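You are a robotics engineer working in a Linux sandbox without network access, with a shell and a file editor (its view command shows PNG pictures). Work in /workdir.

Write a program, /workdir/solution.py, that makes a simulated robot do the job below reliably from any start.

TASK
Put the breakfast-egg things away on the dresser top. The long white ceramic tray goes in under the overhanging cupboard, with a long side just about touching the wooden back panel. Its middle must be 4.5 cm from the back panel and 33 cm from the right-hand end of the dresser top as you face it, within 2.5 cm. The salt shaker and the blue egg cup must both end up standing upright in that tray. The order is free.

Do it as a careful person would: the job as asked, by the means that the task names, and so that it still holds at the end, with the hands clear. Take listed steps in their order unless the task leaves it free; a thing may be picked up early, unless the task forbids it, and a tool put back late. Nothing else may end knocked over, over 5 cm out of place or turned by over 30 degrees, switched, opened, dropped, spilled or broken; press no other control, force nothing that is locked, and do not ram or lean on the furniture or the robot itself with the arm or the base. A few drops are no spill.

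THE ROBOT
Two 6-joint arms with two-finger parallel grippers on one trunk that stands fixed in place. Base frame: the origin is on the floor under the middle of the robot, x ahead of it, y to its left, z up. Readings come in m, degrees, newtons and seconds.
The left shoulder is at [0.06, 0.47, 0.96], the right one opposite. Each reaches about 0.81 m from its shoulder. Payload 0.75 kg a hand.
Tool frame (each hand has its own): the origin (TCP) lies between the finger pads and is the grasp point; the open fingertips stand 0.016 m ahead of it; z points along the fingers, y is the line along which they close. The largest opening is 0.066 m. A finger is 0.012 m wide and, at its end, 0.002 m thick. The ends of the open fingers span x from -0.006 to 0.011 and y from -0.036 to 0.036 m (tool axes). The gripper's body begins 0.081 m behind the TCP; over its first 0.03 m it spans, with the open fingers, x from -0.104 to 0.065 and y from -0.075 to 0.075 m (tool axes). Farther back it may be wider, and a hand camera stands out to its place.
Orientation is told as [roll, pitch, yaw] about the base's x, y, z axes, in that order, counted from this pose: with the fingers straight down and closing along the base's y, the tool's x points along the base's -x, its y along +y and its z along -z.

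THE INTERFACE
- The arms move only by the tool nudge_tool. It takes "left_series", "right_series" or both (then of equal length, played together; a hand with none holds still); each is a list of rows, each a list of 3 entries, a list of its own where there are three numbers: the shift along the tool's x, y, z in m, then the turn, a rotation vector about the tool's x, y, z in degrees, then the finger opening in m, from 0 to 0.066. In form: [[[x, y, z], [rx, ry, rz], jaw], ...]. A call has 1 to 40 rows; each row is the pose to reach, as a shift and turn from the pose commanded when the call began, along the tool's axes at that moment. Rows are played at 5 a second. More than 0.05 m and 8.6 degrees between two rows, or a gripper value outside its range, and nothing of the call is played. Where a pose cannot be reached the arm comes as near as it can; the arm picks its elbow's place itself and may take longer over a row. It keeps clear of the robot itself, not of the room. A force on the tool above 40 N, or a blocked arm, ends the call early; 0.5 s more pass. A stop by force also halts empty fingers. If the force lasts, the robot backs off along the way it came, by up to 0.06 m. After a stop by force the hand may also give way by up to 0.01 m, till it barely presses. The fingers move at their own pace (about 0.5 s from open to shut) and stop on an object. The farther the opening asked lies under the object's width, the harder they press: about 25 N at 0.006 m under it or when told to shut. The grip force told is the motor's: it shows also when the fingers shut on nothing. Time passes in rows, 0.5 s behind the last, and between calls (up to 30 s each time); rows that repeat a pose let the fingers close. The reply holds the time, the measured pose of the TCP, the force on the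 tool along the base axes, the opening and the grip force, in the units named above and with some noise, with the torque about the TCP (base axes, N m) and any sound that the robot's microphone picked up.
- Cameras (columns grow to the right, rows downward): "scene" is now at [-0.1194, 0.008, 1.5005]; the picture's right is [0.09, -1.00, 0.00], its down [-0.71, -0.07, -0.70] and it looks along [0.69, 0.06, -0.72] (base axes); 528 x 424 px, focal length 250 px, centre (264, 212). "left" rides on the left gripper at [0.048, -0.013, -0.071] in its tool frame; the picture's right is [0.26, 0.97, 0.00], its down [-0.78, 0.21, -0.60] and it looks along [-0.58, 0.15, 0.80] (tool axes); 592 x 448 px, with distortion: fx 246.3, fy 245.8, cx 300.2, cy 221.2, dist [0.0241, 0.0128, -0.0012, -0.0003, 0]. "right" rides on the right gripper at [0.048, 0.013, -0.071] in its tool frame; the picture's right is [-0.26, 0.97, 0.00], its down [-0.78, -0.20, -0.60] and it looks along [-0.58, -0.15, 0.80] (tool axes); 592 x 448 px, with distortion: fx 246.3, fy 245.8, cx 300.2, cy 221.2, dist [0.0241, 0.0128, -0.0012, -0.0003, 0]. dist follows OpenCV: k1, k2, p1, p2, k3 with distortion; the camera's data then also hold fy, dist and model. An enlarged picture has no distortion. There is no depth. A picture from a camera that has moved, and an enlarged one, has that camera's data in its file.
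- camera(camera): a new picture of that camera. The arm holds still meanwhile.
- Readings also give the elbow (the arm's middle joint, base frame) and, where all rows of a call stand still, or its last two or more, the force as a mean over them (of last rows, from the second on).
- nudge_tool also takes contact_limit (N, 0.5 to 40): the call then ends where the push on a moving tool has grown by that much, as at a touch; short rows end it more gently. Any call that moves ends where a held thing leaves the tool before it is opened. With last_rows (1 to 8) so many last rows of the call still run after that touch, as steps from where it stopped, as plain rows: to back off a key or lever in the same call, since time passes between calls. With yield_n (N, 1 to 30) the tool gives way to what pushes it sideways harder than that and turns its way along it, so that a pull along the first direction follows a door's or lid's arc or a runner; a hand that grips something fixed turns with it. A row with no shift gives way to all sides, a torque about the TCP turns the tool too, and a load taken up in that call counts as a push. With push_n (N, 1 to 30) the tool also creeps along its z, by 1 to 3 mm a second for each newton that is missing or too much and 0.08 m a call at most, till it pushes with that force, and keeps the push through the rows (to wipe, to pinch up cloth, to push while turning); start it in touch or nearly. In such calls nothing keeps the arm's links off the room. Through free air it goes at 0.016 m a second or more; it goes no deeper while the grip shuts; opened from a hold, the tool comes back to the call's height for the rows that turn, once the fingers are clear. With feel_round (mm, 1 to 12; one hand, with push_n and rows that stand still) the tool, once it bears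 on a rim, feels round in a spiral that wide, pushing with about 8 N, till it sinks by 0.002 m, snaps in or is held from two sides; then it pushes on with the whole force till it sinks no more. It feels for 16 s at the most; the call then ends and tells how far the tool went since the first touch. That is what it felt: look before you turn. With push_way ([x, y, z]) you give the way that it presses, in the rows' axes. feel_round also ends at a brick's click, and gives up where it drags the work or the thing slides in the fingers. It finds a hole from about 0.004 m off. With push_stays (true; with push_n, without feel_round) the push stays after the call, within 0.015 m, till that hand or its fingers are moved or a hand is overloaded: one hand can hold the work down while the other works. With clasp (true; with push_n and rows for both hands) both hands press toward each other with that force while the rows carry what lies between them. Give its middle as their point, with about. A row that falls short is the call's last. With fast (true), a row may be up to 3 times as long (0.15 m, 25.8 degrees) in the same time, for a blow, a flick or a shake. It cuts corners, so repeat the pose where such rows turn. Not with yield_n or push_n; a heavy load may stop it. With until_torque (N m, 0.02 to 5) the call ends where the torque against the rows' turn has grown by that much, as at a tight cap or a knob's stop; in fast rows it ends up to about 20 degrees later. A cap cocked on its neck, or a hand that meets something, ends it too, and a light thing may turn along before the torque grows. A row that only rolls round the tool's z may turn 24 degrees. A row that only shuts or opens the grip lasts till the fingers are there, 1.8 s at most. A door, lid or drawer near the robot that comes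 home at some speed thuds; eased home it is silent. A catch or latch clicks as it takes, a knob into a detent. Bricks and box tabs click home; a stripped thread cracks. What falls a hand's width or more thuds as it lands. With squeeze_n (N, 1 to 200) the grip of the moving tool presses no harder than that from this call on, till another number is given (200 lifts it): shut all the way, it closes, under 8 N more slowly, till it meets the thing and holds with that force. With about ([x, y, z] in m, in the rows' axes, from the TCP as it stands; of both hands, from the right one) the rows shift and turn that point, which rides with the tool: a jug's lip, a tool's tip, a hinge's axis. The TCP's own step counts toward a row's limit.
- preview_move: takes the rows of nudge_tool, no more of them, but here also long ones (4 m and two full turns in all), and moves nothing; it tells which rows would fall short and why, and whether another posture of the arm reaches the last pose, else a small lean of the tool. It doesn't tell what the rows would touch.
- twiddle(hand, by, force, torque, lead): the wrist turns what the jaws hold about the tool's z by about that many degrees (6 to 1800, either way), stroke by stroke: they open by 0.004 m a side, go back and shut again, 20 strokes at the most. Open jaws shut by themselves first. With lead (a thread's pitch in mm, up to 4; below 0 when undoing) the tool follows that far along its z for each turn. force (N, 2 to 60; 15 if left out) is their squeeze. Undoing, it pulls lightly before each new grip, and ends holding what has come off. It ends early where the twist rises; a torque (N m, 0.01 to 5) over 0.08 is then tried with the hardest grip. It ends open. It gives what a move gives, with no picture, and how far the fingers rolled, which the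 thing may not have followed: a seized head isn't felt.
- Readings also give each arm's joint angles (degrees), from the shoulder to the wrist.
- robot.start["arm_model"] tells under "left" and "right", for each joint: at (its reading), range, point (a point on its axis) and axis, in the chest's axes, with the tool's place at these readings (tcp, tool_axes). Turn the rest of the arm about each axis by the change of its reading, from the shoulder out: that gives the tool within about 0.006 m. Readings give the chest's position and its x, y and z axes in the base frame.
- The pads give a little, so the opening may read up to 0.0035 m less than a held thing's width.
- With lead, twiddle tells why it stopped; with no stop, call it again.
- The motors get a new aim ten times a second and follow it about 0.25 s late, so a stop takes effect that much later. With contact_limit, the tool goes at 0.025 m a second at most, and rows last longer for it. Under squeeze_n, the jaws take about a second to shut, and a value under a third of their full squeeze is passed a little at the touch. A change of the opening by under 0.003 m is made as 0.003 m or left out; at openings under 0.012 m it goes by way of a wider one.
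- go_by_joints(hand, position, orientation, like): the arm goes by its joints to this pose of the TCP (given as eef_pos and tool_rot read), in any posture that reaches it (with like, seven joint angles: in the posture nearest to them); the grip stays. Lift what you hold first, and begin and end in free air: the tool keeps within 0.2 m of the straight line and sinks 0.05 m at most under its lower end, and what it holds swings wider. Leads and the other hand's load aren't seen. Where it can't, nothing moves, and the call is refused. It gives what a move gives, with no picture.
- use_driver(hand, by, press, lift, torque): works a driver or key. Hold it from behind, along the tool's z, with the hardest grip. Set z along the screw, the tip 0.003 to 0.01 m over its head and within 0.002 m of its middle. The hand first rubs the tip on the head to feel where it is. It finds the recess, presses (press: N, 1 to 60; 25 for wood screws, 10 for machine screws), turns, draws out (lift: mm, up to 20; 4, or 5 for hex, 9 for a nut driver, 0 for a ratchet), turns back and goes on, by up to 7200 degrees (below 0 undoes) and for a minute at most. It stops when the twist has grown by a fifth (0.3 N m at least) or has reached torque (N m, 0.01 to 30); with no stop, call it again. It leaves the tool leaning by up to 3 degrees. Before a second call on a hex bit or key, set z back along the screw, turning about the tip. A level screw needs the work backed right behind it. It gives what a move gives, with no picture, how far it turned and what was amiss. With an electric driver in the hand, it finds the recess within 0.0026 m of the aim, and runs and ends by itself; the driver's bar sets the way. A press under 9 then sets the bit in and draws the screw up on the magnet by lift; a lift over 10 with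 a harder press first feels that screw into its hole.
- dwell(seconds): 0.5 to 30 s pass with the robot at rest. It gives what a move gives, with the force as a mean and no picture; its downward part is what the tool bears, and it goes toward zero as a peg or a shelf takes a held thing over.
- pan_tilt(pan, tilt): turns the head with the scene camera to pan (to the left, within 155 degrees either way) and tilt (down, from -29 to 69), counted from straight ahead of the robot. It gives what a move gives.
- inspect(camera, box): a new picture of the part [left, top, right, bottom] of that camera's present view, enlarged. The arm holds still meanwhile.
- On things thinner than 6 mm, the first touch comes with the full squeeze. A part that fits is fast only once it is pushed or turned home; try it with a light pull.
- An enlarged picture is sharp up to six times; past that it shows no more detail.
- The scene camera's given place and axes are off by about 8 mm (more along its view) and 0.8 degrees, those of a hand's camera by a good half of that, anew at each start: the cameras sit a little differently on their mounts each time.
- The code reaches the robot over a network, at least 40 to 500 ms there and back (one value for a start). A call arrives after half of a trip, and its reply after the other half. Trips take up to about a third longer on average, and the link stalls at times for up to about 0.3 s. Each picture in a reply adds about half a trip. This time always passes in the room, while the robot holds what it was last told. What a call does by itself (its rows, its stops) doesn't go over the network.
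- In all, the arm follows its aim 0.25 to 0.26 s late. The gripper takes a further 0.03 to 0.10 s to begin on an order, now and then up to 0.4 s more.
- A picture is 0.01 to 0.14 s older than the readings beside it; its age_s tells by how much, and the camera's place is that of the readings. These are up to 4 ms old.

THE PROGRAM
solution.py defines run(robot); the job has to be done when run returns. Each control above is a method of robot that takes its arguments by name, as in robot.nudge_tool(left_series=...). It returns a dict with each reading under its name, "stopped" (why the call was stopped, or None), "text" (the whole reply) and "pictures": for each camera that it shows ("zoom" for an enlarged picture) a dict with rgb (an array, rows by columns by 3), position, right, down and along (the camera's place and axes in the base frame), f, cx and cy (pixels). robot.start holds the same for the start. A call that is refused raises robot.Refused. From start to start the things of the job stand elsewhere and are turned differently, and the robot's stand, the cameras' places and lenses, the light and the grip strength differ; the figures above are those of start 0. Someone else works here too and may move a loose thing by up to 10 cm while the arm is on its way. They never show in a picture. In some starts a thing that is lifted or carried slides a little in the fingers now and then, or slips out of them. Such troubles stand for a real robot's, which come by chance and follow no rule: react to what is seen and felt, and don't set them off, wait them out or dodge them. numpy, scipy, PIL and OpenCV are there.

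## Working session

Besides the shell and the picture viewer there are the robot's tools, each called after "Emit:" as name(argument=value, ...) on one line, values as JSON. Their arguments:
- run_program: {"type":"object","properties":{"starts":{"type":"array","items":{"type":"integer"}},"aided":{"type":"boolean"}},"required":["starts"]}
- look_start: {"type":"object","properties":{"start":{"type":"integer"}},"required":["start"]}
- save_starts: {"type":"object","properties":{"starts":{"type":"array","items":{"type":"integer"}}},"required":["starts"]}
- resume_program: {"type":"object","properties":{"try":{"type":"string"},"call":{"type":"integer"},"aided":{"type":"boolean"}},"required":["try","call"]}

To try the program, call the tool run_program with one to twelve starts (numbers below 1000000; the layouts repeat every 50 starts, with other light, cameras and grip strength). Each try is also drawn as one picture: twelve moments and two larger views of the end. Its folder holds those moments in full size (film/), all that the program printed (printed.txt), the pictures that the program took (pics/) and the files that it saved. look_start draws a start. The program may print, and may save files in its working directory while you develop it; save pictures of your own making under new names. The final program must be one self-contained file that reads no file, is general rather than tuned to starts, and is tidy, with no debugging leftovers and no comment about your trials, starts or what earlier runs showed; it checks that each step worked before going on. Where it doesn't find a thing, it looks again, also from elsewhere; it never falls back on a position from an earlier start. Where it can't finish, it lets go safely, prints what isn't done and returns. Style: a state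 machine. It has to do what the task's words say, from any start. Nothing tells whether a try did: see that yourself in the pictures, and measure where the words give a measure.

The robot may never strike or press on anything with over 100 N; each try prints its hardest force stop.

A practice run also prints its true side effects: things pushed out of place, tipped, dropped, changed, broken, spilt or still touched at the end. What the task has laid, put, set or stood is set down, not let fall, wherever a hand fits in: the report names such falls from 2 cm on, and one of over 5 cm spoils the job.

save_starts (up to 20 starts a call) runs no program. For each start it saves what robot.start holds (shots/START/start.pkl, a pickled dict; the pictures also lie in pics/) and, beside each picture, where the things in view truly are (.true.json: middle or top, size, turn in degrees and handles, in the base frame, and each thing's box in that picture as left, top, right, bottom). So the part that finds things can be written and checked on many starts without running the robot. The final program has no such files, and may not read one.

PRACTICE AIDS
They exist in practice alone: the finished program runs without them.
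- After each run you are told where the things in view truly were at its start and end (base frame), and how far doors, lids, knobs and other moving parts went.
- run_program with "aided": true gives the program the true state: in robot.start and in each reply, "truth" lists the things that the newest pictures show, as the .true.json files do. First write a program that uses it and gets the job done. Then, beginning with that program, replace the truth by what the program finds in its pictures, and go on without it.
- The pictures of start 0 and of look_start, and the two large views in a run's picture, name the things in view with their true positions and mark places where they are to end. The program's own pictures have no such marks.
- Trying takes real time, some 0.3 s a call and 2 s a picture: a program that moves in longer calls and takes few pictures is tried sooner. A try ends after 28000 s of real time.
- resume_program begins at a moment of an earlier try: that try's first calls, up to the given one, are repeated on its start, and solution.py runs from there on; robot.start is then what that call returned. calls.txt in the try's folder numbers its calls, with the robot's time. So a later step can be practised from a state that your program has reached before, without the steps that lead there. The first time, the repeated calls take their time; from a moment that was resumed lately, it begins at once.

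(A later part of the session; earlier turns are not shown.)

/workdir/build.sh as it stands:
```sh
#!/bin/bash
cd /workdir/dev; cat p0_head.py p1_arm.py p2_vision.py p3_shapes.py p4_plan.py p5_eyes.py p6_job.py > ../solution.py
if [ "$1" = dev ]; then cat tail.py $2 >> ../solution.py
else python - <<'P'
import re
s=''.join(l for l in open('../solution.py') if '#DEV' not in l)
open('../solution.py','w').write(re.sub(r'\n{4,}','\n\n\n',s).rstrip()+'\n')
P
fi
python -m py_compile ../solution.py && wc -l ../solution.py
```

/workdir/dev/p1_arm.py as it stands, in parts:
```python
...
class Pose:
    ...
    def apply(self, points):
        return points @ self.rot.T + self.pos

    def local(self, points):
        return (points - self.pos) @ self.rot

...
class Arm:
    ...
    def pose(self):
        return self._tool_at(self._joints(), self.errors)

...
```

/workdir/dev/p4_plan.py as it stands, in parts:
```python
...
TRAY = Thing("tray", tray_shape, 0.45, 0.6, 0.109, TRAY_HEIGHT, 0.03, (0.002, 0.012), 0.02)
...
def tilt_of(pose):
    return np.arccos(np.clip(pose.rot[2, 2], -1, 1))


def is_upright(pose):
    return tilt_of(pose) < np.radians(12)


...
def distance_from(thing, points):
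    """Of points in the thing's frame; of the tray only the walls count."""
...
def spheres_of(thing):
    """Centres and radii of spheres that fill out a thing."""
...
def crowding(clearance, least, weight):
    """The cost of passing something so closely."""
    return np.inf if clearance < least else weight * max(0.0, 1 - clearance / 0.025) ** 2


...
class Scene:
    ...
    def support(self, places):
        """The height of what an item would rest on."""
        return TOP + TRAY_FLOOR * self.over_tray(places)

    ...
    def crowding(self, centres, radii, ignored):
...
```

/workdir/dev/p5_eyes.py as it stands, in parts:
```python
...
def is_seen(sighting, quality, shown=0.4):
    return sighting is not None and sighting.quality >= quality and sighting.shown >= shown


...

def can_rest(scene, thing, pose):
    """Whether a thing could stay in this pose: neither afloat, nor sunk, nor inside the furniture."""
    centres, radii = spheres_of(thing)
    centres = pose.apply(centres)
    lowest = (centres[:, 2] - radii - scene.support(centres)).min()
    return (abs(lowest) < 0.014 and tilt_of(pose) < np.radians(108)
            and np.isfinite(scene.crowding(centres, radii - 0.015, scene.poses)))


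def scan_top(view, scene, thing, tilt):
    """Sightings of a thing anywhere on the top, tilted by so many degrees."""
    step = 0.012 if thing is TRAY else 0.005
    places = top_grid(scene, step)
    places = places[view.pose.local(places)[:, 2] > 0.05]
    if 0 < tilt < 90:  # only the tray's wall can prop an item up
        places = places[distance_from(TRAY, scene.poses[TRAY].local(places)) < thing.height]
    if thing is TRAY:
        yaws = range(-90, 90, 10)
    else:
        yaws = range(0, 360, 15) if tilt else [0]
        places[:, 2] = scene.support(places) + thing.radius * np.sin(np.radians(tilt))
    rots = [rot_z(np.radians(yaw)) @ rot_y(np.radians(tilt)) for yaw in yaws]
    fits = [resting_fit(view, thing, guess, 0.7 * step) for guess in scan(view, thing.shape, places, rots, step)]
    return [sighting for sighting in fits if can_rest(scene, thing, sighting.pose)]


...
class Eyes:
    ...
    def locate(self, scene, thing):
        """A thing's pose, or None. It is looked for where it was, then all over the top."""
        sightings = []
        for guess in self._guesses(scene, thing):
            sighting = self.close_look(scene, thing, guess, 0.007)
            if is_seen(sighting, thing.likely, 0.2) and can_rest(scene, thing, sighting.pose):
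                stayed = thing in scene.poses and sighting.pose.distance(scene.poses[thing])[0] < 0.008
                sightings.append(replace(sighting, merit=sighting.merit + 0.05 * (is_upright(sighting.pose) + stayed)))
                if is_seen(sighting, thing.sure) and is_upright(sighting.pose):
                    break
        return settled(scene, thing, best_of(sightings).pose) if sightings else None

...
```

View /workdir/m.png

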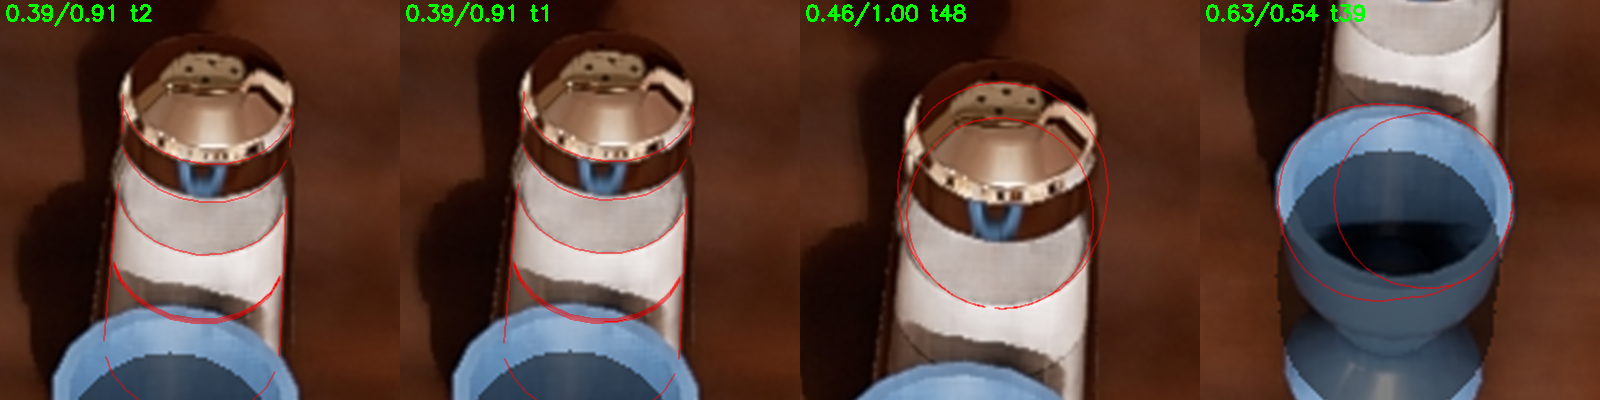

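```bash
cd /workdir/dev; export OMP_NUM_THREADS=1; python - <<'E'
s=open('p5_eyes.py').read()
old=s[s.index("def can_rest("):s.index("def scan_top(")]
new='''def can_rest(scene, thing, pose):
    """Whether a thing could stay in this pose: not afloat, sunk, inside the furniture or leaning on nothing."""
    centres, radii = spheres_of(thing)
    centres, tilt = pose.apply(centres), np.degrees(tilt_of(pose))
    lowest = (centres[:, 2] - radii - scene.support(centres)).min()
    propped = TRAY in scene.poses and (distance_from(TRAY, scene.poses[TRAY].local(centres)) - radii).min() < 0.008
    return (abs(lowest) < 0.014 and (is_upright(pose) or (35 if propped else 74) < tilt < 108)
            and np.isfinite(scene.crowding(centres, radii - 0.015, scene.poses)))


'''
s=s.replace(old,new)
s=s.replace('''                if is_seen(sighting, thing.sure) and is_upright(sighting.pose):
''','''                if is_seen(sighting, 1.2 * thing.likely if stayed else thing.sure) and is_upright(sighting.pose):
''')
open('p5_eyes.py','w').write(s)
E
time python occ.py; ls; cat stress.py
```

```text
54 tra [-0.  1.] 0.85/1.00 | sal [-2.  1.] 0.51/1.00 | egg [-1.  1.] 0.73/0.39 0.18/0.89 0.24/0.29 0.71/0.34 0.35/0.93 0.23/1.00 | sal [-2.  1.] 0.53/0.76 | tra [-0.  1.] 0.85/1.00 []
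58 tra [-2. -1.] 0.84/1.00 | sal [-1. -0.] 0.48/1.00 | egg [-0.  1.] 0.71/0.59 | sal [-1. -0.] 0.48/0.97 | tra [-2. -1.] 0.84/1.00 []
61 tra [-1. -0.] 0.85/1.00 | sal [-2.  0.] 0.49/1.00 | egg [ 0. -0.] 0.75/0.38 0.26/0.90 0.14/1.00 0.33/0.75 0.30/0.70 0.20/1.00 | sal [-2.  0.] 0.49/0.79 | tra [-1. -0.] 0.85/1.00 []
63 tra [-0. -0.] 0.85/1.00 | sal [-2.  0.] 0.52/1.00 | egg [ 0. -0.] 0.74/0.31 0.18/1.00 0.23/0.92 0.27/0.90 0.11/1.00 0.21/0.81 | sal [-2.  0.] 0.53/0.75 | tra [-0. -0.] 0.85/1.00 []
66 tra [-2. -0.] 0.85/1.00 | sal [-1. -0.] 0.36/1.00 0.27/1.00 0.25/1.00 0.30/1.00 0.21/1.00 0.12/1.00 | egg [-2. -0.] 0.68/0.89 | sal [-1. -0.] 0.39/0.91 | tra [-1. -0.] 0.85/1.00 []
base0.py
bench.py
blue.py
cal.pkl
cal.py
cal2.pkl
cal2.py
cal3.py
calshape.py
cams.pkl
corner.py
dark.py
data.py
dcol.py
dist.py
dres.pkl
dtest.py
dtest2.py
dtest3.py
ex1.py
ex2.py
ex3.py
ex4.py
ex5.py
ex6.py
ex7.py
exlib.py
kf.py
kf2.py
kf3.py
kin0.py
layouts.pkl
lib.py
mc.py
occ.py
occ2.py
p0_head.py
p1_arm.py
p2_vision.py
p3_shapes.py
p4_plan.py
p5_eyes.py
p6_job.py
patch1.py
patch2.py
patch3.py
patch5.py
simplan.py
stress.py
stress2.py
t.py
t2.py
tail.py
tight.py
v1.py
v2.py
watch.py
why.py
exec(open('/workdir/dev/lib.py').read())
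import pickle,time
LAY=pickle.load(open('/workdir/dev/layouts.pkl','rb'))
def describe(m):
    t=m.tools(); z=t[0].rot[:,2]; z2=t[-1].rot[:,2]
    return '%s/%s p%.0f az%.0f>%.0f b%.0f c%.1f'%(m.thing.name[:4],m.arm.side[0],np.degrees(np.arcsin(-z[2])),np.degrees(np.arctan2(z[1],z[0])),np.degrees(np.arctan2(z2[1],z2[0])),np.degrees(m.arm.joints_for(sampled(t))[2].min()),m.cost)
def valid(sc,t,margin=0.008):
    c,r=spheres_of(t); P=sc.poses[t]; pts=P.apply(c)
    if not sc.on_top(pts if t is not TRAY else P.pos[None],0.015 if t is not TRAY else 0.028).all() or sc.dresser.local(pts)[:,1].min()<0.02: return False
    if t is not TRAY and sc.over_tray(pts).any(): return False
    if t is TRAY and any(sc.over_tray(sc.poses[i].pos) for i in ITEMS if i.name not in getattr(sc,'inside',[])): return False
    return np.isfinite(sc.crowding(pts,r+margin,[t]+[i for i in ITEMS if i.name in getattr(sc,'inside',[])]))
def make(seed,mode):
    rng=np.random.default_rng(seed); o,cad,P=LAY[rng.integers(20)]; D=Pose(o.copy(),np.eye(3)); U=rng.uniform
    cad=np.array([[-0.17,0.53],[-0.17,0.55],[-0.17,0.585],[-0.235,0.61],[-0.13,0.61],[-0.165,0.65]][rng.integers(6)])
    at=lambda x,y,yaw=0:D.then(Pose(np.array([x,y,0]),rot_z(yaw)))
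    while True:
        sc=Scene(D,cad,{TRAY:at(U(-.405,-.125),U(.245,.42)),SHAKER:at(U(-.415,-.25),U(.06,.265)),CUP:at(U(-.39,-.19),U(.065,.235))})
        if all(valid(sc,t,0.035) for t in sc.poses) and np.linalg.norm(np.maximum(cad-D.local(sc.poses[TRAY].pos)[:2]-TRAY_HALF,0))>0.08: break
    if mode in('moved','lying'):
        while True:
            t=[TRAY,SHAKER,CUP][rng.integers(3)] if mode=='moved' else ITEMS[rng.integers(2)]; p=sc.poses[t]
            if mode=='moved': q=Pose(p.pos+U(.05,.1)*heading(U(-1.6,1.6)),rot_z(np.radians(U(-6,6))))
            else:
                end=sc.poses[TRAY].pos; q=Pose(p.pos+U(0,1)*(end-p.pos)+U(0,.05)*heading(U(0,6.28))+(0.021 if t is SHAKER else 0.02)*UP,rot_z(U(0,6.28))@rot_y(np.radians(93 if t is SHAKER else 87)))
            s2=replace(sc,poses={**sc.poses,t:q})
            if valid(s2,t,0.006 if mode=='moved' else -0.003): sc=s2; break
    if mode=='intray':
        t=ITEMS[rng.integers(2)]; tr=sc.poses[TRAY]; other=[i for i in ITEMS if i is not t][0]
        if rng.random()<.5: sc.poses[other]=tr.then(Pose(np.array([0,SLOTS[0],TRAY_FLOOR]),np.eye(3)))
        while True:
            q=tr.then(Pose(np.array([U(-.03,.03),U(-.09,.09),0.026]),rot_z(U(0,6.28))@rot_y(np.pi/2))) if rng.random()<.5 else tr.then(Pose(np.array([U(-.016,.016),U(-.073,.073),TRAY_FLOOR]),np.eye(3)))
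            c,r=spheres_of(t); pts=q.apply(c)
            if (distance_from(TRAY,tr.local(pts))-r).min()>-0.003 and sc.over_tray(pts).all() and (distance_from(other,sc.poses[other].local(pts))-r).min()>0: sc.poses[t]=q; break
    arms=[Arm(None,s) for s in SHOULDER]
    for a in arms: a.errors=rng.normal(size=12)*ARM_ERRORS*np.r_[[0.9]*6,0,0,0,.5,.5,.5]
    return sc,arms,rng
def where(sc):
    return ' '.join('%s(%.0f,%.0f%s)'%(t.name[:3],*(1000*sc.dresser.local(p.apply(t.grip_point))[:2]),'' if is_upright(p) and t is not TRAY else (',y%.0f' if t is TRAY else ',L%.0f')%np.degrees(np.arctan2(p.rot[1,2],p.rot[0,2]) if t is not TRAY else yaw_of(p))) for t,p in sc.poses.items())+' oy%.2f'%sc.dresser.pos[1]
def simulate(sc,arms,rng):
    out=[]; t0=time.time()
    for k in range(10):
        if not sc.waiting() and sc.tray_miss()<0.007: return True,out,time.time()-t0,sc
        m=plan_next(sc,arms)
        if m is None: break
        out.append(describe(m)); end=m.route[-1].shifted(np.r_[rng.normal(0,0.0025 if m.thing is not TRAY else 0.001,2),0])
        sc=sc.with_moved(m.thing,settled(sc,m.thing,end))
    return False,out,time.time()-t0,sc
if __name__=='__main__':
    mode=sys.argv[1]; seeds=eval(sys.argv[2]); N=[]; bad=0; T=[]
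    for s in seeds:
        sc,arms,rng=make(s,mode); ok,out,t,end=simulate(sc,arms,rng); N.append(len(out)); bad+=not ok; T.append(t)
        if not ok or len(sys.argv)>3: print(mode,s,ok,'%.0fs'%t,where(end if not ok else sc),'|',' | '.join(out),flush=True)
    print(mode,'failed',bad,'of',len(N),'moves',np.bincount(N),'time mean %.0f max %.0f'%(np.mean(T),max(T)))
real	0m34.325s
user	0m34.181s
sys	0m0.802s
```

```bash
cd /workdir; grep -H "  = " runs/*/dev.txt | grep -v "tilt0 " | head -40; cd dev; export OMP_NUM_THREADS=1; (python stress.py plain 'range(60)' > /tmp/s1.txt; python stress.py intray 'range(30)' > /tmp/s4.txt) & (python stress.py moved 'range(60)' > /tmp/s2.txt ); wait; cat /tmp/s1.txt /tmp/s2.txt /tmp/s4.txt
```

```text
< truncated: earlier output is in /tmp/bash_jobs.1000/56a1ffd20856/stdout >
6 155.7 22.2] tilt99 yaw174.1 err [183.4 -243.8 -26.8] trueyaw -55.0
runs/009_start0/dev.txt: 261.8   = salt shaker [-224.3 156.0 21.7] tilt99 yaw174.2 err [183.7 -243.5 -27.3] trueyaw -55.0
runs/009_start0/dev.txt: 261.8   = salt shaker [-224.0 156.0 21.6] tilt99 yaw174.0 err [184.0 -243.5 -27.4] trueyaw -55.0
runs/009_start0/dev.txt: 261.8   = salt shaker [-231.4 162.2 47.0] tilt48 yaw173.5 err [176.6 -237.3 -2.0] trueyaw -55.0
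runs/009_start0/dev.txt: 261.8   = salt shaker [-231.3 156.3 46.8] tilt48 yaw161.3 err [176.7 -243.2 -2.2] trueyaw -55.0
runs/009_start3/dev.txt: 197.9   = salt shaker [11.2 268.6 26.9] tilt99 yaw-178.4 err [52.2 1.1 -22.1] trueyaw -6.0
runs/009_start3/dev.txt: 197.9   = egg cup [-45.9 349.9 34.0] tilt52 yaw7.2 err [-4.9 -1.6 3.0] trueyaw -115.0
runs/009_start3/dev.txt: 197.9   = salt shaker [-2.8 268.5 27.7] tilt113 yaw-177.5 err [38.2 1.0 -21.3] trueyaw -6.0
runs/009_start3/dev.txt: 197.9   = egg cup [-45.5 350.0 33.5] tilt52 yaw8.2 err [-4.5 -1.5 2.5] trueyaw -115.0
runs/009_start3/dev.txt: 197.9   = salt shaker [-3.2 268.3 27.6] tilt114 yaw-177.8 err [37.8 0.8 -21.4] trueyaw -6.0
runs/009_start3/dev.txt: 197.9   = egg cup [-45.2 350.3 33.1] tilt52 yaw8.3 err [-4.2 -1.2 2.1] trueyaw -115.0
runs/009_start3/dev.txt: 197.9   = salt shaker [-10.6 267.8 28.0] tilt121 yaw-177.6 err [30.4 0.3 -21.0] trueyaw -6.0
runs/009_start3/dev.txt: 197.9   = egg cup [-46.5 349.9 34.0] tilt52 yaw8.3 err [-5.5 -1.6 3.0] trueyaw -115.0
runs/009_start3/dev.txt: 197.9   = salt shaker [-10.6 268.3 27.9] tilt121 yaw-177.0 err [30.4 0.8 -21.1] trueyaw -6.0
runs/009_start3/dev.txt: 197.9   = egg cup [-45.4 350.1 33.4] tilt52 yaw8.2 err [-4.4 -1.4 2.4] trueyaw -115.0
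runs/009_start3/dev.txt: 197.9   = salt shaker [-11.4 267.9 28.0] tilt122 yaw-177.6 err [29.6 0.4 -21.0] trueyaw -6.0
runs/009_start3/dev.txt: 197.9   = egg cup [-46.4 349.8 34.0] tilt52 yaw8.4 err [-5.4 -1.7 3.0] trueyaw -115.0
runs/009_start3/dev.txt: 197.9   = salt shaker [11.1 269.7 26.6] tilt99 yaw-176.5 err [52.1 2.2 -22.4] trueyaw -6.0
runs/009_start3/dev.txt: 197.9   = egg cup [-46.5 349.9 34.0] tilt52 yaw8.5 err [-5.5 -1.6 3.0] trueyaw -115.0
runs/009_start3/dev.txt: 197.9   = salt shaker [-2.8 268.6 27.4] tilt114 yaw-177.2 err [38.2 1.1 -21.6] trueyaw -6.0
runs/009_start3/dev.txt: 197.9   = egg cup [-45.6 349.9 33.5] tilt52 yaw8.6 err [-4.6 -1.6 2.5] trueyaw -115.0
runs/009_start3/dev.txt: 197.9   = salt shaker [-9.9 267.9 27.5] tilt121 yaw-177.5 err [31.1 0.4 -21.5] trueyaw -6.0
runs/009_start3/dev.txt: 197.9   = egg cup [-45.8 349.8 33.8] tilt52 yaw8.3 err [-4.8 -1.7 2.8] trueyaw -115.0
runs/009_start3/dev.txt: 197.9   = salt shaker [-10.0 267.9 27.6] tilt121 yaw-177.0 err [31.0 0.4 -21.4] trueyaw -6.0
runs/009_start3/dev.txt: 197.9   = egg cup [-46.5 350.0 33.9] tilt52 yaw8.5 err [-5.5 -1.5 2.9] trueyaw -115.0
runs/009_start3/dev.txt: 197.9   = salt shaker [12.1 268.5 26.7] tilt99 yaw-179.1 err [53.1 1.0 -22.3] trueyaw -6.0
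runs/009_start3/dev.txt: 197.9   = egg cup [-46.4 349.9 33.9] tilt52 yaw8.1 err [-5.4 -1.6 2.9] trueyaw -115.0
runs/009_start3/dev.txt: 197.9   = salt shaker [11.6 269.0 26.4] tilt100 yaw-178.0 err [52.6 1.5 -22.6] trueyaw -6.0
runs/009_start3/dev.txt: 197.9   = egg cup [-45.8 349.8 33.9] tilt52 yaw8.3 err [-4.8 -1.7 2.9] trueyaw -115.0
runs/010_start8/dev.txt: 140.4   = salt shaker [-229.3 414.4 19.6] tilt67 yaw-47.8 err [11.7 4.9 -12.4] trueyaw -146.0
runs/010_start8/dev.txt: 140.4   = salt shaker [-229.2 414.0 19.9] tilt67 yaw-48.2 err [11.8 4.5 -12.1] trueyaw -146.0
runs/010_start8/dev.txt: 140.4   = salt shaker [-229.6 414.2 20.0] tilt68 yaw-47.8 err [11.4 4.7 -12.0] trueyaw -146.0
runs/010_start8/dev.txt: 140.4   = salt shaker [-229.0 414.0 19.9] tilt67 yaw-48.8 err [12.0 4.5 -12.1] trueyaw -146.0
runs/010_start8/dev.txt: 140.4   = salt shaker [-229.9 414.1 20.2] tilt68 yaw-47.8 err [11.1 4.6 -11.8] trueyaw -146.0
runs/011_start15/dev.txt: 200.9   = egg cup [-320.9 188.6 27.7] tilt89 yaw174.7 err [-1.9 -0.9 1.7] trueyaw 88.0
Still running in the background as job /tmp/bash_jobs.1000/56a1ffd20856 (pid 7548).
```

```bash
cd /workdir; grep -H "  = " runs/01[1-9]*/dev.txt runs/02*/dev.txt | grep -v "tilt0 " | head -30; cat /tmp/s1.txt /tmp/s2.txt /tmp/s4.txt
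```

```text
runs/011_start15/dev.txt: 200.9   = egg cup [-320.9 188.6 27.7] tilt89 yaw174.7 err [-1.9 -0.9 1.7] trueyaw 88.0
runs/011_start15/dev.txt: 200.9   = egg cup [-321.1 188.6 27.8] tilt88 yaw174.9 err [-2.1 -0.9 1.8] trueyaw 88.0
runs/011_start15/dev.txt: 200.9   = egg cup [-320.9 188.7 27.5] tilt88 yaw174.8 err [-1.9 -0.8 1.5] trueyaw 88.0
runs/011_start15/dev.txt: 200.9   = egg cup [-321.0 188.7 27.5] tilt88 yaw174.8 err [-2.0 -0.8 1.5] trueyaw 88.0
runs/011_start15/dev.txt: 200.9   = egg cup [-320.8 188.6 27.4] tilt88 yaw174.6 err [-1.8 -0.9 1.4] trueyaw 88.0
runs/011_start15/dev.txt: 200.9   = egg cup [-321.5 188.9 27.6] tilt88 yaw174.8 err [-2.5 -0.6 1.6] trueyaw 88.0
runs/011_start15/dev.txt: 200.9   = egg cup [-321.5 188.6 27.7] tilt88 yaw174.7 err [-2.5 -0.9 1.7] trueyaw 88.0
runs/011_start15/dev.txt: 200.9   = egg cup [-321.1 188.8 27.6] tilt89 yaw174.7 err [-2.1 -0.7 1.6] trueyaw 88.0
runs/011_start15/dev.txt: 200.9   = egg cup [-321.3 188.8 27.3] tilt88 yaw174.7 err [-2.3 -0.7 1.3] trueyaw 88.0
runs/011_start15/dev.txt: 200.9   = egg cup [-321.2 188.7 27.6] tilt88 yaw174.6 err [-2.2 -0.8 1.6] trueyaw 88.0
runs/011_start15/dev.txt: 200.9   = egg cup [-321.7 188.9 27.7] tilt88 yaw174.7 err [-2.7 -0.6 1.7] trueyaw 88.0
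runs/011_start15/dev.txt: 200.9   = egg cup [-321.4 188.5 27.9] tilt88 yaw174.6 err [-2.4 -1.0 1.9] trueyaw 88.0
runs/018_start13/dev.txt: 123.9   = salt shaker [-364.9 121.6 20.4] tilt91 yaw-84.2 err [-1.9 0.1 1.4] trueyaw 3.0
runs/018_start13/dev.txt: 212.5   = salt shaker [-385.0 393.8 37.9] tilt75 yaw156.5 err [-2.0 -1.7 2.9] trueyaw -93.0
runs/018_start13/dev.txt: 212.5   = egg cup [-338.6 437.2 27.5] tilt46 yaw-152.9 err [22.4 10.7 -3.5] trueyaw 19.0
runs/018_start13/dev.txt: 212.5   = salt shaker [-385.0 393.8 38.2] tilt75 yaw156.5 err [-2.0 -1.7 3.2] trueyaw -93.0
runs/018_start13/dev.txt: 212.5   = egg cup [-338.5 436.9 27.3] tilt46 yaw-154.8 err [22.5 10.4 -3.7] trueyaw 19.0
runs/018_start13/dev.txt: 261.2   = salt shaker [-369.1 397.8 19.8] tilt76 yaw155.4 err [13.9 2.3 -15.2] trueyaw -93.0
runs/018_start13/dev.txt: 261.2   = salt shaker [-368.8 397.9 19.4] tilt76 yaw155.4 err [14.2 2.4 -15.6] trueyaw -93.0
runs/018_start13/dev.txt: 261.2   = egg cup [-339.0 436.5 28.9] tilt49 yaw-152.4 err [22.0 10.0 -2.1] trueyaw 19.0
runs/018_start13/dev.txt: 261.2   = salt shaker [-369.0 397.6 19.4] tilt76 yaw155.2 err [14.0 2.1 -15.6] trueyaw -93.0
runs/018_start13/dev.txt: 261.2   = egg cup [-339.9 435.8 28.6] tilt47 yaw-152.4 err [21.1 9.3 -2.4] trueyaw 19.0
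runs/018_start13/dev.txt: 336.7   = salt shaker [-370.5 394.2 19.7] tilt77 yaw155.0 err [12.5 -1.3 -15.3] trueyaw -93.0
runs/018_start13/dev.txt: 336.7   = salt shaker [-370.1 394.2 19.4] tilt76 yaw155.3 err [12.9 -1.3 -15.6] trueyaw -93.0
runs/018_start13/dev.txt: 336.7   = egg cup [-341.0 432.1 27.5] tilt45 yaw-153.9 err [20.0 5.6 -3.5] trueyaw 19.0
runs/018_start13/dev.txt: 336.7   = salt shaker [-370.2 394.3 19.3] tilt77 yaw155.0 err [12.8 -1.2 -15.7] trueyaw -93.0
runs/018_start13/dev.txt: 336.7   = egg cup [-340.9 430.9 27.8] tilt46 yaw-158.0 err [20.1 4.4 -3.2] trueyaw 19.0
runs/018_start13/dev.txt: 406.5   = salt shaker [-369.6 396.0 19.3] tilt77 yaw154.9 err [13.4 0.5 -15.7] trueyaw -93.0
runs/018_start13/dev.txt: 406.5   = egg cup [-338.4 433.0 27.4] tilt47 yaw-158.8 err [22.6 6.5 -3.6] trueyaw 19.0
runs/018_start13/dev.txt: 406.5   = salt shaker [-369.4 396.3 18.8] tilt77 yaw154.9 err [13.6 0.8 -16.2] trueyaw -93.0
plain failed 0 of 60 moves [ 0  0  0 50 10] time mean 8 max 28
intray 6 False 27s tra(-131,390,y0) sal(-285,70) egg(-148,350,L-87) oy-0.17 | 
intray 7 False 3s tra(-128,283,y0) sal(-126,242,L69) egg(-128,309) oy-0.22 | 
intray 15 False 4s tra(-186,308,y0) sal(-176,381) egg(-186,334) oy-0.22 | 
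```

```bash
cat /tmp/s1.txt /tmp/s2.txt /tmp/s4.txt; cd /workdir; ./build.sh dev
```

```text
plain failed 0 of 60 moves [ 0  0  0 50 10] time mean 8 max 28
moved failed 0 of 60 moves [ 0  0  0 46 14] time mean 10 max 40
intray 6 False 27s tra(-131,390,y0) sal(-285,70) egg(-148,350,L-87) oy-0.17 | 
intray 7 False 3s tra(-128,283,y0) sal(-126,242,L69) egg(-128,309) oy-0.22 | 
intray 15 False 4s tra(-186,308,y0) sal(-176,381) egg(-186,334) oy-0.22 | 
intray failed 3 of 30 moves [ 3 11  6  8  2] time mean 5 max 28
1694 ../solution.py
```

Emit:
run_program(starts=[20,21,22,23,24,25,26,27])

```text
start 20: the program ran to its end; ended at 174 s after 127 calls; force stops 0; side effects: none; picture: runs/025_start20/film.png
truly, at the start (base frame, m): boiled potato dish middle [0.489, 0.193, 0.902], turned 0.0 degrees; dresser top top [0.536, 0.45, 0.89], turned -90.0 degrees; salt shaker middle [0.383, -0.071, 0.934], turned -29.0 degrees; egg cup middle [0.505, -0.059, 0.916], turned -138.0 degrees; tea caddy lid middle [0.647, 0.401, 0.995], turned to -0.0 degrees (shut 0.0, open 100.0); wine glass middle [0.601, 0.292, 1.334], turned -104.0 degrees; right dresser drawer middle [0.476, 0.15, 0.774], slid to 0.0 (shut 0.0, open 0.272); wine glass middle [0.601, 0.182, 1.334], turned -103.0 degrees; tea caddy middle [0.65, 0.401, 0.94], turned -90.0 degrees; wine glass middle [0.598, 0.39, 1.334], turned -95.0 degrees; wine glass middle [0.598, 0.082, 1.334], turned -77.0 degrees; wine glass middle [0.602, -0.018, 1.334], turned -81.0 degrees; pasta caddy lid middle [0.647, 0.551, 1.015], turned to -0.0 degrees (shut 0.0, open 100.0)
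truly, at the end (base frame, m): boiled potato dish middle [0.723, 0.155, 0.902], turned 0.0 degrees; dresser top top [0.536, 0.45, 0.89], turned -90.0 degrees; salt shaker middle [0.725, 0.094, 0.939], turned -38.0 degrees; egg cup middle [0.727, 0.179, 0.921], turned -52.0 degrees; pasta caddy lid middle [0.647, 0.551, 1.015], turned to -0.0 degrees (shut 0.0, open 100.0); green coffee cup middle [0.592, 0.61, 1.292], turned -91.0 degrees; tea caddy lid middle [0.647, 0.401, 0.995], turned to -0.0 degrees (shut 0.0, open 100.0); pasta caddy middle [0.65, 0.551, 0.95], turned -90.0 degrees; tea caddy middle [0.65, 0.401, 0.94], turned -90.0 degrees; sugar caddy lid middle [0.648, 0.701, 0.995], turned to -0.0 degrees (shut 0.0, open 100.0); left dresser drawer middle [0.476, 0.75, 0.774], slid to 0.0 (shut 0.0, open 0.272)
truly, parts that move: tea caddy lid turns from 0 (shut) to 100 (open) degrees: -0 at the start, -0 to -0 on the way, -0 at the end; right dresser drawer slides from 0 (shut) to 272 (open) mm: 0 at the start, 0 to 0 on the way, 0 at the end; pasta caddy lid turns from 0 (shut) to 100 (open) degrees: -0 at the start, -0 to -0 on the way, -0 at the end; sugar caddy lid turns from 0 (shut) to 100 (open) degrees: -0 at the start, -0 to -0 on the way, -0 at the end; left dresser drawer slides from 0 (shut) to 272 (open) mm: 0 at the start, 0 to 0 on the way, 0 at the end
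APPROACH: the hand does not see the egg cup where it was
The tray is in its place, with the salt shaker and the egg cup standing in it.

start 21: the program ran to its end; ended at 166 s after 119 calls; force stops 0; side effects: none; picture: runs/025_start21/film.png
truly, at the start (base frame, m): boiled potato dish middle [0.438, 0.175, 0.902], turned 0.0 degrees; dresser top top [0.536, 0.4, 0.89], turned -90.0 degrees; salt shaker middle [0.504, -0.004, 0.934], turned 62.0 degrees; egg cup middle [0.474, -0.153, 0.916], turned 2.0 degrees; right dresser drawer middle [0.476, 0.1, 0.774], slid to 0.0 (shut 0.0, open 0.272); wine glass middle [0.601, 0.133, 1.334], turned -103.0 degrees; wine glass middle [0.601, 0.242, 1.334], turned -104.0 degrees; wine glass middle [0.602, -0.068, 1.334], turned -81.0 degrees; wine glass middle [0.598, 0.032, 1.334], turned -77.0 degrees; wine glass middle [0.598, 0.34, 1.334], turned -95.0 degrees
truly, at the end (base frame, m): boiled potato dish middle [0.723, 0.105, 0.902], turned 0.0 degrees; dresser top top [0.536, 0.4, 0.89], turned -90.0 degrees; salt shaker middle [0.722, 0.13, 0.939], turned 71.0 degrees; egg cup middle [0.728, 0.047, 0.921], turned 37.0 degrees; green coffee cup middle [0.591, 0.56, 1.292], turned -91.0 degrees; left dresser drawer middle [0.476, 0.7, 0.774], slid to 0.0 (shut 0.0, open 0.272); pasta caddy lid middle [0.679, 0.58, 1.015], turned to -0.0 degrees (shut 0.0, open 100.0); tea caddy lid middle [0.679, 0.43, 0.995], turned to -0.0 degrees (shut 0.0, open 100.0); pasta caddy middle [0.682, 0.58, 0.95], turned -90.0 degrees
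truly, parts that move: right dresser drawer slides from 0 (shut) to 272 (open) mm: 0 at the start, 0 to 0 on the way, 0 at the end; left dresser drawer slides from 0 (shut) to 272 (open) mm: 0 at the start, 0 to 0 on the way, 0 at the end; pasta caddy lid turns from 0 (shut) to 100 (open) degrees: -0 at the start, -0 to -0 on the way, -0 at the end; tea caddy lid turns from 0 (shut) to 100 (open) degrees: -0 at the start, -0 to -0 on the way, -0 at the end
The tray is in its place, with the salt shaker and the egg cup standing in it.

start 22: the program ran to its end; ended at 385 s after 200 calls; force stops 0; side effects: none; picture: runs/025_start22/film.png
truly, at the start (base frame, m): boiled potato dish middle [0.545, 0.1, 0.902], turned 0.0 degrees; dresser top top [0.536, 0.4, 0.89], turned -90.0 degrees; salt shaker middle [0.358, -0.084, 0.934], turned -101.0 degrees; egg cup middle [0.478, -0.156, 0.916], turned 44.0 degrees; sugar caddy lid middle [0.594, 0.73, 0.995], turned to -0.0 degrees (shut 0.0, open 100.0); flour caddy lid middle [0.595, 0.88, 1.045], turned to -0.0 degrees (shut 0.0, open 100.0); sugar caddy middle [0.597, 0.73, 0.94], turned -90.0 degrees; pasta caddy lid middle [0.594, 0.58, 1.015], turned to -0.0 degrees (shut 0.0, open 100.0); flour caddy middle [0.597, 0.88, 0.965], turned -90.0 degrees; pasta caddy middle [0.597, 0.58, 0.95], turned -90.0 degrees; left dresser drawer middle [0.476, 0.7, 0.774], slid to 0.0 (shut 0.0, open 0.272); saucer middle [0.634, 0.699, 1.274], turned -93.0 degrees; saucer middle [0.634, 0.699, 1.281], turned -93.0 degrees; saucer middle [0.634, 0.699, 1.288], turned -93.0 degrees; green coffee cup middle [0.591, 0.56, 1.292], turned -91.0 degrees; saucer middle [0.634, 0.699, 1.295], turned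 -93.0 degrees
truly, at the end (base frame, m): boiled potato dish middle [0.723, 0.108, 0.902], turned 0.0 degrees; dresser top top [0.536, 0.4, 0.89], turned -90.0 degrees; salt shaker middle [0.722, 0.054, 0.939], turned -4.0 degrees; egg cup middle [0.724, 0.138, 0.921], turned 64.0 degrees; pasta caddy lid middle [0.594, 0.58, 1.015], turned to -0.0 degrees (shut 0.0, open 100.0); tea caddy lid middle [0.594, 0.43, 0.995], turned to -0.0 degrees (shut 0.0, open 100.0); pasta caddy middle [0.597, 0.58, 0.95], turned -90.0 degrees; tea caddy middle [0.597, 0.43, 0.94], turned -90.0 degrees; green coffee cup middle [0.591, 0.56, 1.292], turned -91.0 degrees; sugar caddy lid middle [0.594, 0.73, 0.995], turned to -0.0 degrees (shut 0.0, open 100.0); left dresser drawer middle [0.476, 0.7, 0.774], slid to 0.0 (shut 0.0, open 0.272); sugar caddy middle [0.597, 0.73, 0.94], turned -90.0 degrees
truly, parts that move: sugar caddy lid turns from 0 (shut) to 100 (open) degrees: -0 at the start, -0 to -0 on the way, -0 at the end; flour caddy lid turns from 0 (shut) to 100 (open) degrees: -0 at the start, -0 to -0 on the way, -0 at the end; pasta caddy lid turns from 0 (shut) to 100 (open) degrees: -0 at the start, -0 to -0 on the way, -0 at the end; left dresser drawer slides from 0 (shut) to 272 (open) mm: 0 at the start, 0 to 0 on the way, 0 at the end; tea caddy lid turns from 0 (shut) to 100 (open) degrees: -0 at the start, -0 to -0 on the way, -0 at the end; right dresser drawer slides from 0 (shut) to 272 (open) mm: 0 at the start, 0 to 0 on the way, 0 at the end
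CARRY: the left arm was stopped in row 6 (left hand): the held thing left the tool; the commanded pose is now the measured one
The tray is in its place, with the salt shaker and the egg cup standing in it.

start 23: the program ran to its end; ended at 156 s after 118 calls; force stops 0; side effects: none; picture: runs/025_start23/film.png
truly, at the start (base frame, m): boiled potato dish middle [0.535, 0.097, 0.902], turned 0.0 degrees; dresser top top [0.536, 0.4, 0.89], turned -90.0 degrees; salt shaker middle [0.382, -0.076, 0.934], turned -149.0 degrees; egg cup middle [0.485, -0.098, 0.916], turned -66.0 degrees; sugar caddy lid middle [0.583, 0.73, 0.995], turned to -0.0 degrees (shut 0.0, open 100.0); flour caddy lid middle [0.583, 0.88, 1.045], turned to -0.0 degrees (shut 0.0, open 100.0); sugar caddy middle [0.585, 0.73, 0.94], turned -90.0 degrees; pasta caddy lid middle [0.582, 0.58, 1.015], turned to -0.0 degrees (shut 0.0, open 100.0); flour caddy middle [0.585, 0.88, 0.965], turned -90.0 degrees; pasta caddy middle [0.585, 0.58, 0.95], turned -90.0 degrees; left dresser drawer middle [0.476, 0.7, 0.774], slid to 0.0 (shut 0.0, open 0.272); saucer middle [0.634, 0.699, 1.274], turned -93.0 degrees; saucer middle [0.634, 0.699, 1.281], turned -93.0 degrees; saucer middle [0.634, 0.699, 1.288], turned -93.0 degrees; green coffee cup middle [0.592, 0.56, 1.292], turned -91.0 degrees; saucer middle [0.634, 0.699, 1.295], turned -93.0 degrees
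truly, at the end (base frame, m): boiled potato dish middle [0.723, 0.11, 0.902], turned 0.0 degrees; dresser top top [0.536, 0.4, 0.89], turned -90.0 degrees; salt shaker middle [0.723, 0.135, 0.939], turned -127.0 degrees; egg cup middle [0.723, 0.053, 0.921], turned -88.0 degrees; pasta caddy lid middle [0.582, 0.58, 1.015], turned to -0.0 degrees (shut 0.0, open 100.0); tea caddy lid middle [0.582, 0.43, 0.995], turned to -0.0 degrees (shut 0.0, open 100.0); pasta caddy middle [0.585, 0.58, 0.95], turned -90.0 degrees; tea caddy middle [0.585, 0.43, 0.94], turned -90.0 degrees; sugar caddy lid middle [0.583, 0.73, 0.995], turned to -0.0 degrees (shut 0.0, open 100.0); green coffee cup middle [0.592, 0.56, 1.292], turned -91.0 degrees; sugar caddy middle [0.585, 0.73, 0.94], turned -90.0 degrees; left dresser drawer middle [0.476, 0.7, 0.774], slid to 0.0 (shut 0.0, open 0.272); saucer middle [0.634, 0.699, 1.274], turned -93.0 degrees
truly, parts that move: sugar caddy lid turns from 0 (shut) to 100 (open) degrees: -0 at the start, -0 to -0 on the way, -0 at the end; flour caddy lid turns from 0 (shut) to 100 (open) degrees: -0 at the start, -0 to -0 on the way, -0 at the end; pasta caddy lid turns from 0 (shut) to 100 (open) degrees: -0 at the start, -0 to -0 on the way, -0 at the end; left dresser drawer slides from 0 (shut) to 272 (open) mm: 0 at the start, 0 to 0 on the way, 0 at the end; tea caddy lid turns from 0 (shut) to 100 (open) degrees: -0 at the start, -0 to -0 on the way, -0 at the end; right dresser drawer slides from 0 (shut) to 272 (open) mm: 0 at the start, 0 to 0 on the way, 0 at the end
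The tray is in its place, with the salt shaker and the egg cup standing in it.

start 24: the program ran to its end; ended at 164 s after 112 calls; force stops 0; side effects: none; picture: runs/025_start24/film.png
truly, at the start (base frame, m): boiled potato dish middle [0.467, 0.166, 0.902], turned 0.0 degrees; dresser top top [0.536, 0.45, 0.89], turned -90.0 degrees; salt shaker middle [0.419, 0.019, 0.934], turned 142.0 degrees; egg cup middle [0.555, -0.035, 0.916], turned -32.0 degrees; wine glass middle [0.601, 0.292, 1.334], turned -104.0 degrees; right dresser drawer middle [0.476, 0.15, 0.774], slid to 0.0 (shut 0.0, open 0.272); wine glass middle [0.601, 0.183, 1.334], turned -103.0 degrees; wine glass middle [0.598, 0.39, 1.334], turned -95.0 degrees; wine glass middle [0.602, -0.018, 1.334], turned -81.0 degrees; wine glass middle [0.598, 0.082, 1.334], turned -77.0 degrees; tea caddy lid middle [0.697, 0.48, 0.995], turned to -0.0 degrees (shut 0.0, open 100.0)
truly, at the end (base frame, m): boiled potato dish middle [0.722, 0.156, 0.902], turned 1.0 degrees; dresser top top [0.536, 0.45, 0.89], turned -90.0 degrees; salt shaker middle [0.726, 0.178, 0.939], turned 158.0 degrees; egg cup middle [0.727, 0.099, 0.921], turned 17.0 degrees; green coffee cup middle [0.591, 0.61, 1.292], turned -91.0 degrees; left dresser drawer middle [0.476, 0.75, 0.774], slid to 0.0 (shut 0.0, open 0.272)
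truly, parts that move: right dresser drawer slides from 0 (shut) to 272 (open) mm: 0 at the start, 0 to 0 on the way, 0 at the end; tea caddy lid turns from 0 (shut) to 100 (open) degrees: -0 at the start, -0 to -0 on the way, -0 at the end; left dresser drawer slides from 0 (shut) to 272 (open) mm: 0 at the start, 0 to 0 on the way, 0 at the end; pasta caddy lid turns from 0 (shut) to 100 (open) degrees: -0 at the start, -0 to -0 on the way, -0 at the end
The tray is in its place, with the salt shaker and the egg cup standing in it.

start 25: the program ran to its end; ended at 200 s after 134 calls; force stops 0; side effects: none; picture: runs/025_start25/film.png
truly, at the start (base frame, m): boiled potato dish middle [0.57, 0.127, 0.902], turned 0.0 degrees; dresser top top [0.536, 0.4, 0.89], turned -90.0 degrees; salt shaker middle [0.432, -0.063, 0.934], turned 88.0 degrees; egg cup middle [0.569, -0.119, 0.916], turned -175.0 degrees; wine glass middle [0.601, 0.133, 1.334], turned -103.0 degrees; wine glass middle [0.601, 0.242, 1.334], turned -104.0 degrees; wine glass middle [0.602, -0.068, 1.334], turned -81.0 degrees; right dresser drawer middle [0.476, 0.1, 0.774], slid to 0.0 (shut 0.0, open 0.272); wine glass middle [0.598, 0.032, 1.334], turned -77.0 degrees; wine glass middle [0.598, 0.34, 1.334], turned -95.0 degrees
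truly, at the end (base frame, m): boiled potato dish middle [0.723, 0.107, 0.902], turned 1.0 degrees; dresser top top [0.536, 0.4, 0.89], turned -90.0 degrees; salt shaker middle [0.725, 0.129, 0.939], turned 121.0 degrees; egg cup middle [0.726, 0.051, 0.921], turned -133.0 degrees; green coffee cup middle [0.591, 0.56, 1.292], turned -91.0 degrees; left dresser drawer middle [0.476, 0.7, 0.774], slid to 0.0 (shut 0.0, open 0.272)
truly, parts that move: right dresser drawer slides from 0 (shut) to 272 (open) mm: 0 at the start, 0 to 0 on the way, 0 at the end; left dresser drawer slides from 0 (shut) to 272 (open) mm: 0 at the start, 0 to 0 on the way, 0 at the end; tea caddy lid turns from 0 (shut) to 100 (open) degrees: -0 at the start, -0 to -0 on the way, -0 at the end; pasta caddy lid turns from 0 (shut) to 100 (open) degrees: -0 at the start, -0 to -0 on the way, -0 at the end
APPROACH: the hand does not see the tray where it was
The tray is in its place, with the salt shaker and the egg cup standing in it.

start 26: the program ran to its end; ended at 165 s after 114 calls; force stops 0; side effects: none; picture: runs/025_start26/film.png
truly, at the start (base frame, m): boiled potato dish middle [0.533, 0.06, 0.902], turned 0.0 degrees; dresser top top [0.536, 0.4, 0.89], turned -90.0 degrees; salt shaker middle [0.423, -0.129, 0.934], turned -94.0 degrees; egg cup middle [0.485, -0.117, 0.916], turned -2.0 degrees; right dresser drawer middle [0.476, 0.1, 0.774], slid to 0.0 (shut 0.0, open 0.272); wine glass middle [0.601, 0.132, 1.334], turned -103.0 degrees; wine glass middle [0.598, 0.032, 1.334], turned -77.0 degrees; wine glass middle [0.602, -0.068, 1.334], turned -81.0 degrees; wine glass middle [0.601, 0.242, 1.334], turned -104.0 degrees
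truly, at the end (base frame, m): boiled potato dish middle [0.723, 0.108, 0.902], turned 0.0 degrees; dresser top top [0.536, 0.4, 0.89], turned -90.0 degrees; salt shaker middle [0.725, 0.133, 0.939], turned -81.0 degrees; egg cup middle [0.723, 0.054, 0.921], turned -27.0 degrees; pasta caddy lid middle [0.647, 0.538, 1.015], turned to -0.0 degrees (shut 0.0, open 100.0); green coffee cup middle [0.592, 0.56, 1.292], turned -91.0 degrees; left dresser drawer middle [0.476, 0.7, 0.774], slid to 0.0 (shut 0.0, open 0.272); pasta caddy middle [0.65, 0.538, 0.95], turned -90.0 degrees; tea caddy lid middle [0.647, 0.388, 0.995], turned to -0.0 degrees (shut 0.0, open 100.0); sugar caddy lid middle [0.648, 0.688, 0.995], turned to -0.0 degrees (shut 0.0, open 100.0); tea caddy middle [0.65, 0.388, 0.94], turned -90.0 degrees
truly, parts that move: right dresser drawer slides from 0 (shut) to 272 (open) mm: 0 at the start, 0 to 0 on the way, 0 at the end; pasta caddy lid turns from 0 (shut) to 100 (open) degrees: -0 at the start, -0 to -0 on the way, -0 at the end; tea caddy lid turns from 0 (shut) to 100 (open) degrees: -0 at the start, -0 to -0 on the way, -0 at the end; left dresser drawer slides from 0 (shut) to 272 (open) mm: 0 at the start, 0 to 0 on the way, 0 at the end; sugar caddy lid turns from 0 (shut) to 100 (open) degrees: -0 at the start, -0 to -0 on the way, -0 at the end
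The tray is in its place, with the salt shaker and the egg cup standing in it.

start 27: the program ran to its end; ended at 156 s after 113 calls; force stops 0; side effects: none; picture: runs/025_start27/film.png
truly, at the start (base frame, m): boiled potato dish middle [0.48, 0.072, 0.902], turned 0.0 degrees; dresser top top [0.536, 0.4, 0.89], turned -90.0 degrees; salt shaker middle [0.362, 0.006, 0.934], turned -24.0 degrees; egg cup middle [0.549, -0.083, 0.916], turned 15.0 degrees; right dresser drawer middle [0.476, 0.1, 0.774], slid to 0.0 (shut 0.0, open 0.272); wine glass middle [0.601, 0.133, 1.334], turned -103.0 degrees; wine glass middle [0.601, 0.242, 1.334], turned -104.0 degrees; wine glass middle [0.598, 0.032, 1.334], turned -77.0 degrees; tea caddy lid middle [0.593, 0.43, 0.995], turned to -0.0 degrees (shut 0.0, open 100.0); wine glass middle [0.602, -0.068, 1.334], turned -81.0 degrees; wine glass middle [0.598, 0.34, 1.334], turned -95.0 degrees; tea caddy middle [0.596, 0.43, 0.94], turned -90.0 degrees
truly, at the end (base frame, m): boiled potato dish middle [0.723, 0.107, 0.902], turned 0.0 degrees; dresser top top [0.536, 0.4, 0.89], turned -90.0 degrees; salt shaker middle [0.724, 0.133, 0.939], turned -9.0 degrees; egg cup middle [0.727, 0.053, 0.921], turned 11.0 degrees; pasta caddy lid middle [0.593, 0.58, 1.015], turned to -0.0 degrees (shut 0.0, open 100.0); tea caddy lid middle [0.593, 0.43, 0.995], turned to -0.0 degrees (shut 0.0, open 100.0); pasta caddy middle [0.596, 0.58, 0.95], turned -90.0 degrees; tea caddy middle [0.596, 0.43, 0.94], turned -90.0 degrees; green coffee cup middle [0.591, 0.56, 1.292], turned -91.0 degrees; sugar caddy lid middle [0.593, 0.73, 0.995], turned to -0.0 degrees (shut 0.0, open 100.0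); left dresser drawer middle [0.476, 0.7, 0.774], slid to 0.0 (shut 0.0, open 0.272); sugar caddy middle [0.596, 0.73, 0.94], turned -90.0 degrees
truly, parts that move: right dresser drawer slides from 0 (shut) to 272 (open) mm: 0 at the start, 0 to 0 on the way, 0 at the end; tea caddy lid turns from 0 (shut) to 100 (open) degrees: -0 at the start, -0 to -0 on the way, -0 at the end; pasta caddy lid turns from 0 (shut) to 100 (open) degrees: -0 at the start, -0 to -0 on the way, -0 at the end; sugar caddy lid turns from 0 (shut) to 100 (open) degrees: -0 at the start, -0 to -0 on the way, -0 at the end; left dresser drawer slides from 0 (shut) to 272 (open) mm: 0 at the start, 0 to 0 on the way, 0 at the end
The tray is in its place, with the salt shaker and the egg cup standing in it.
```

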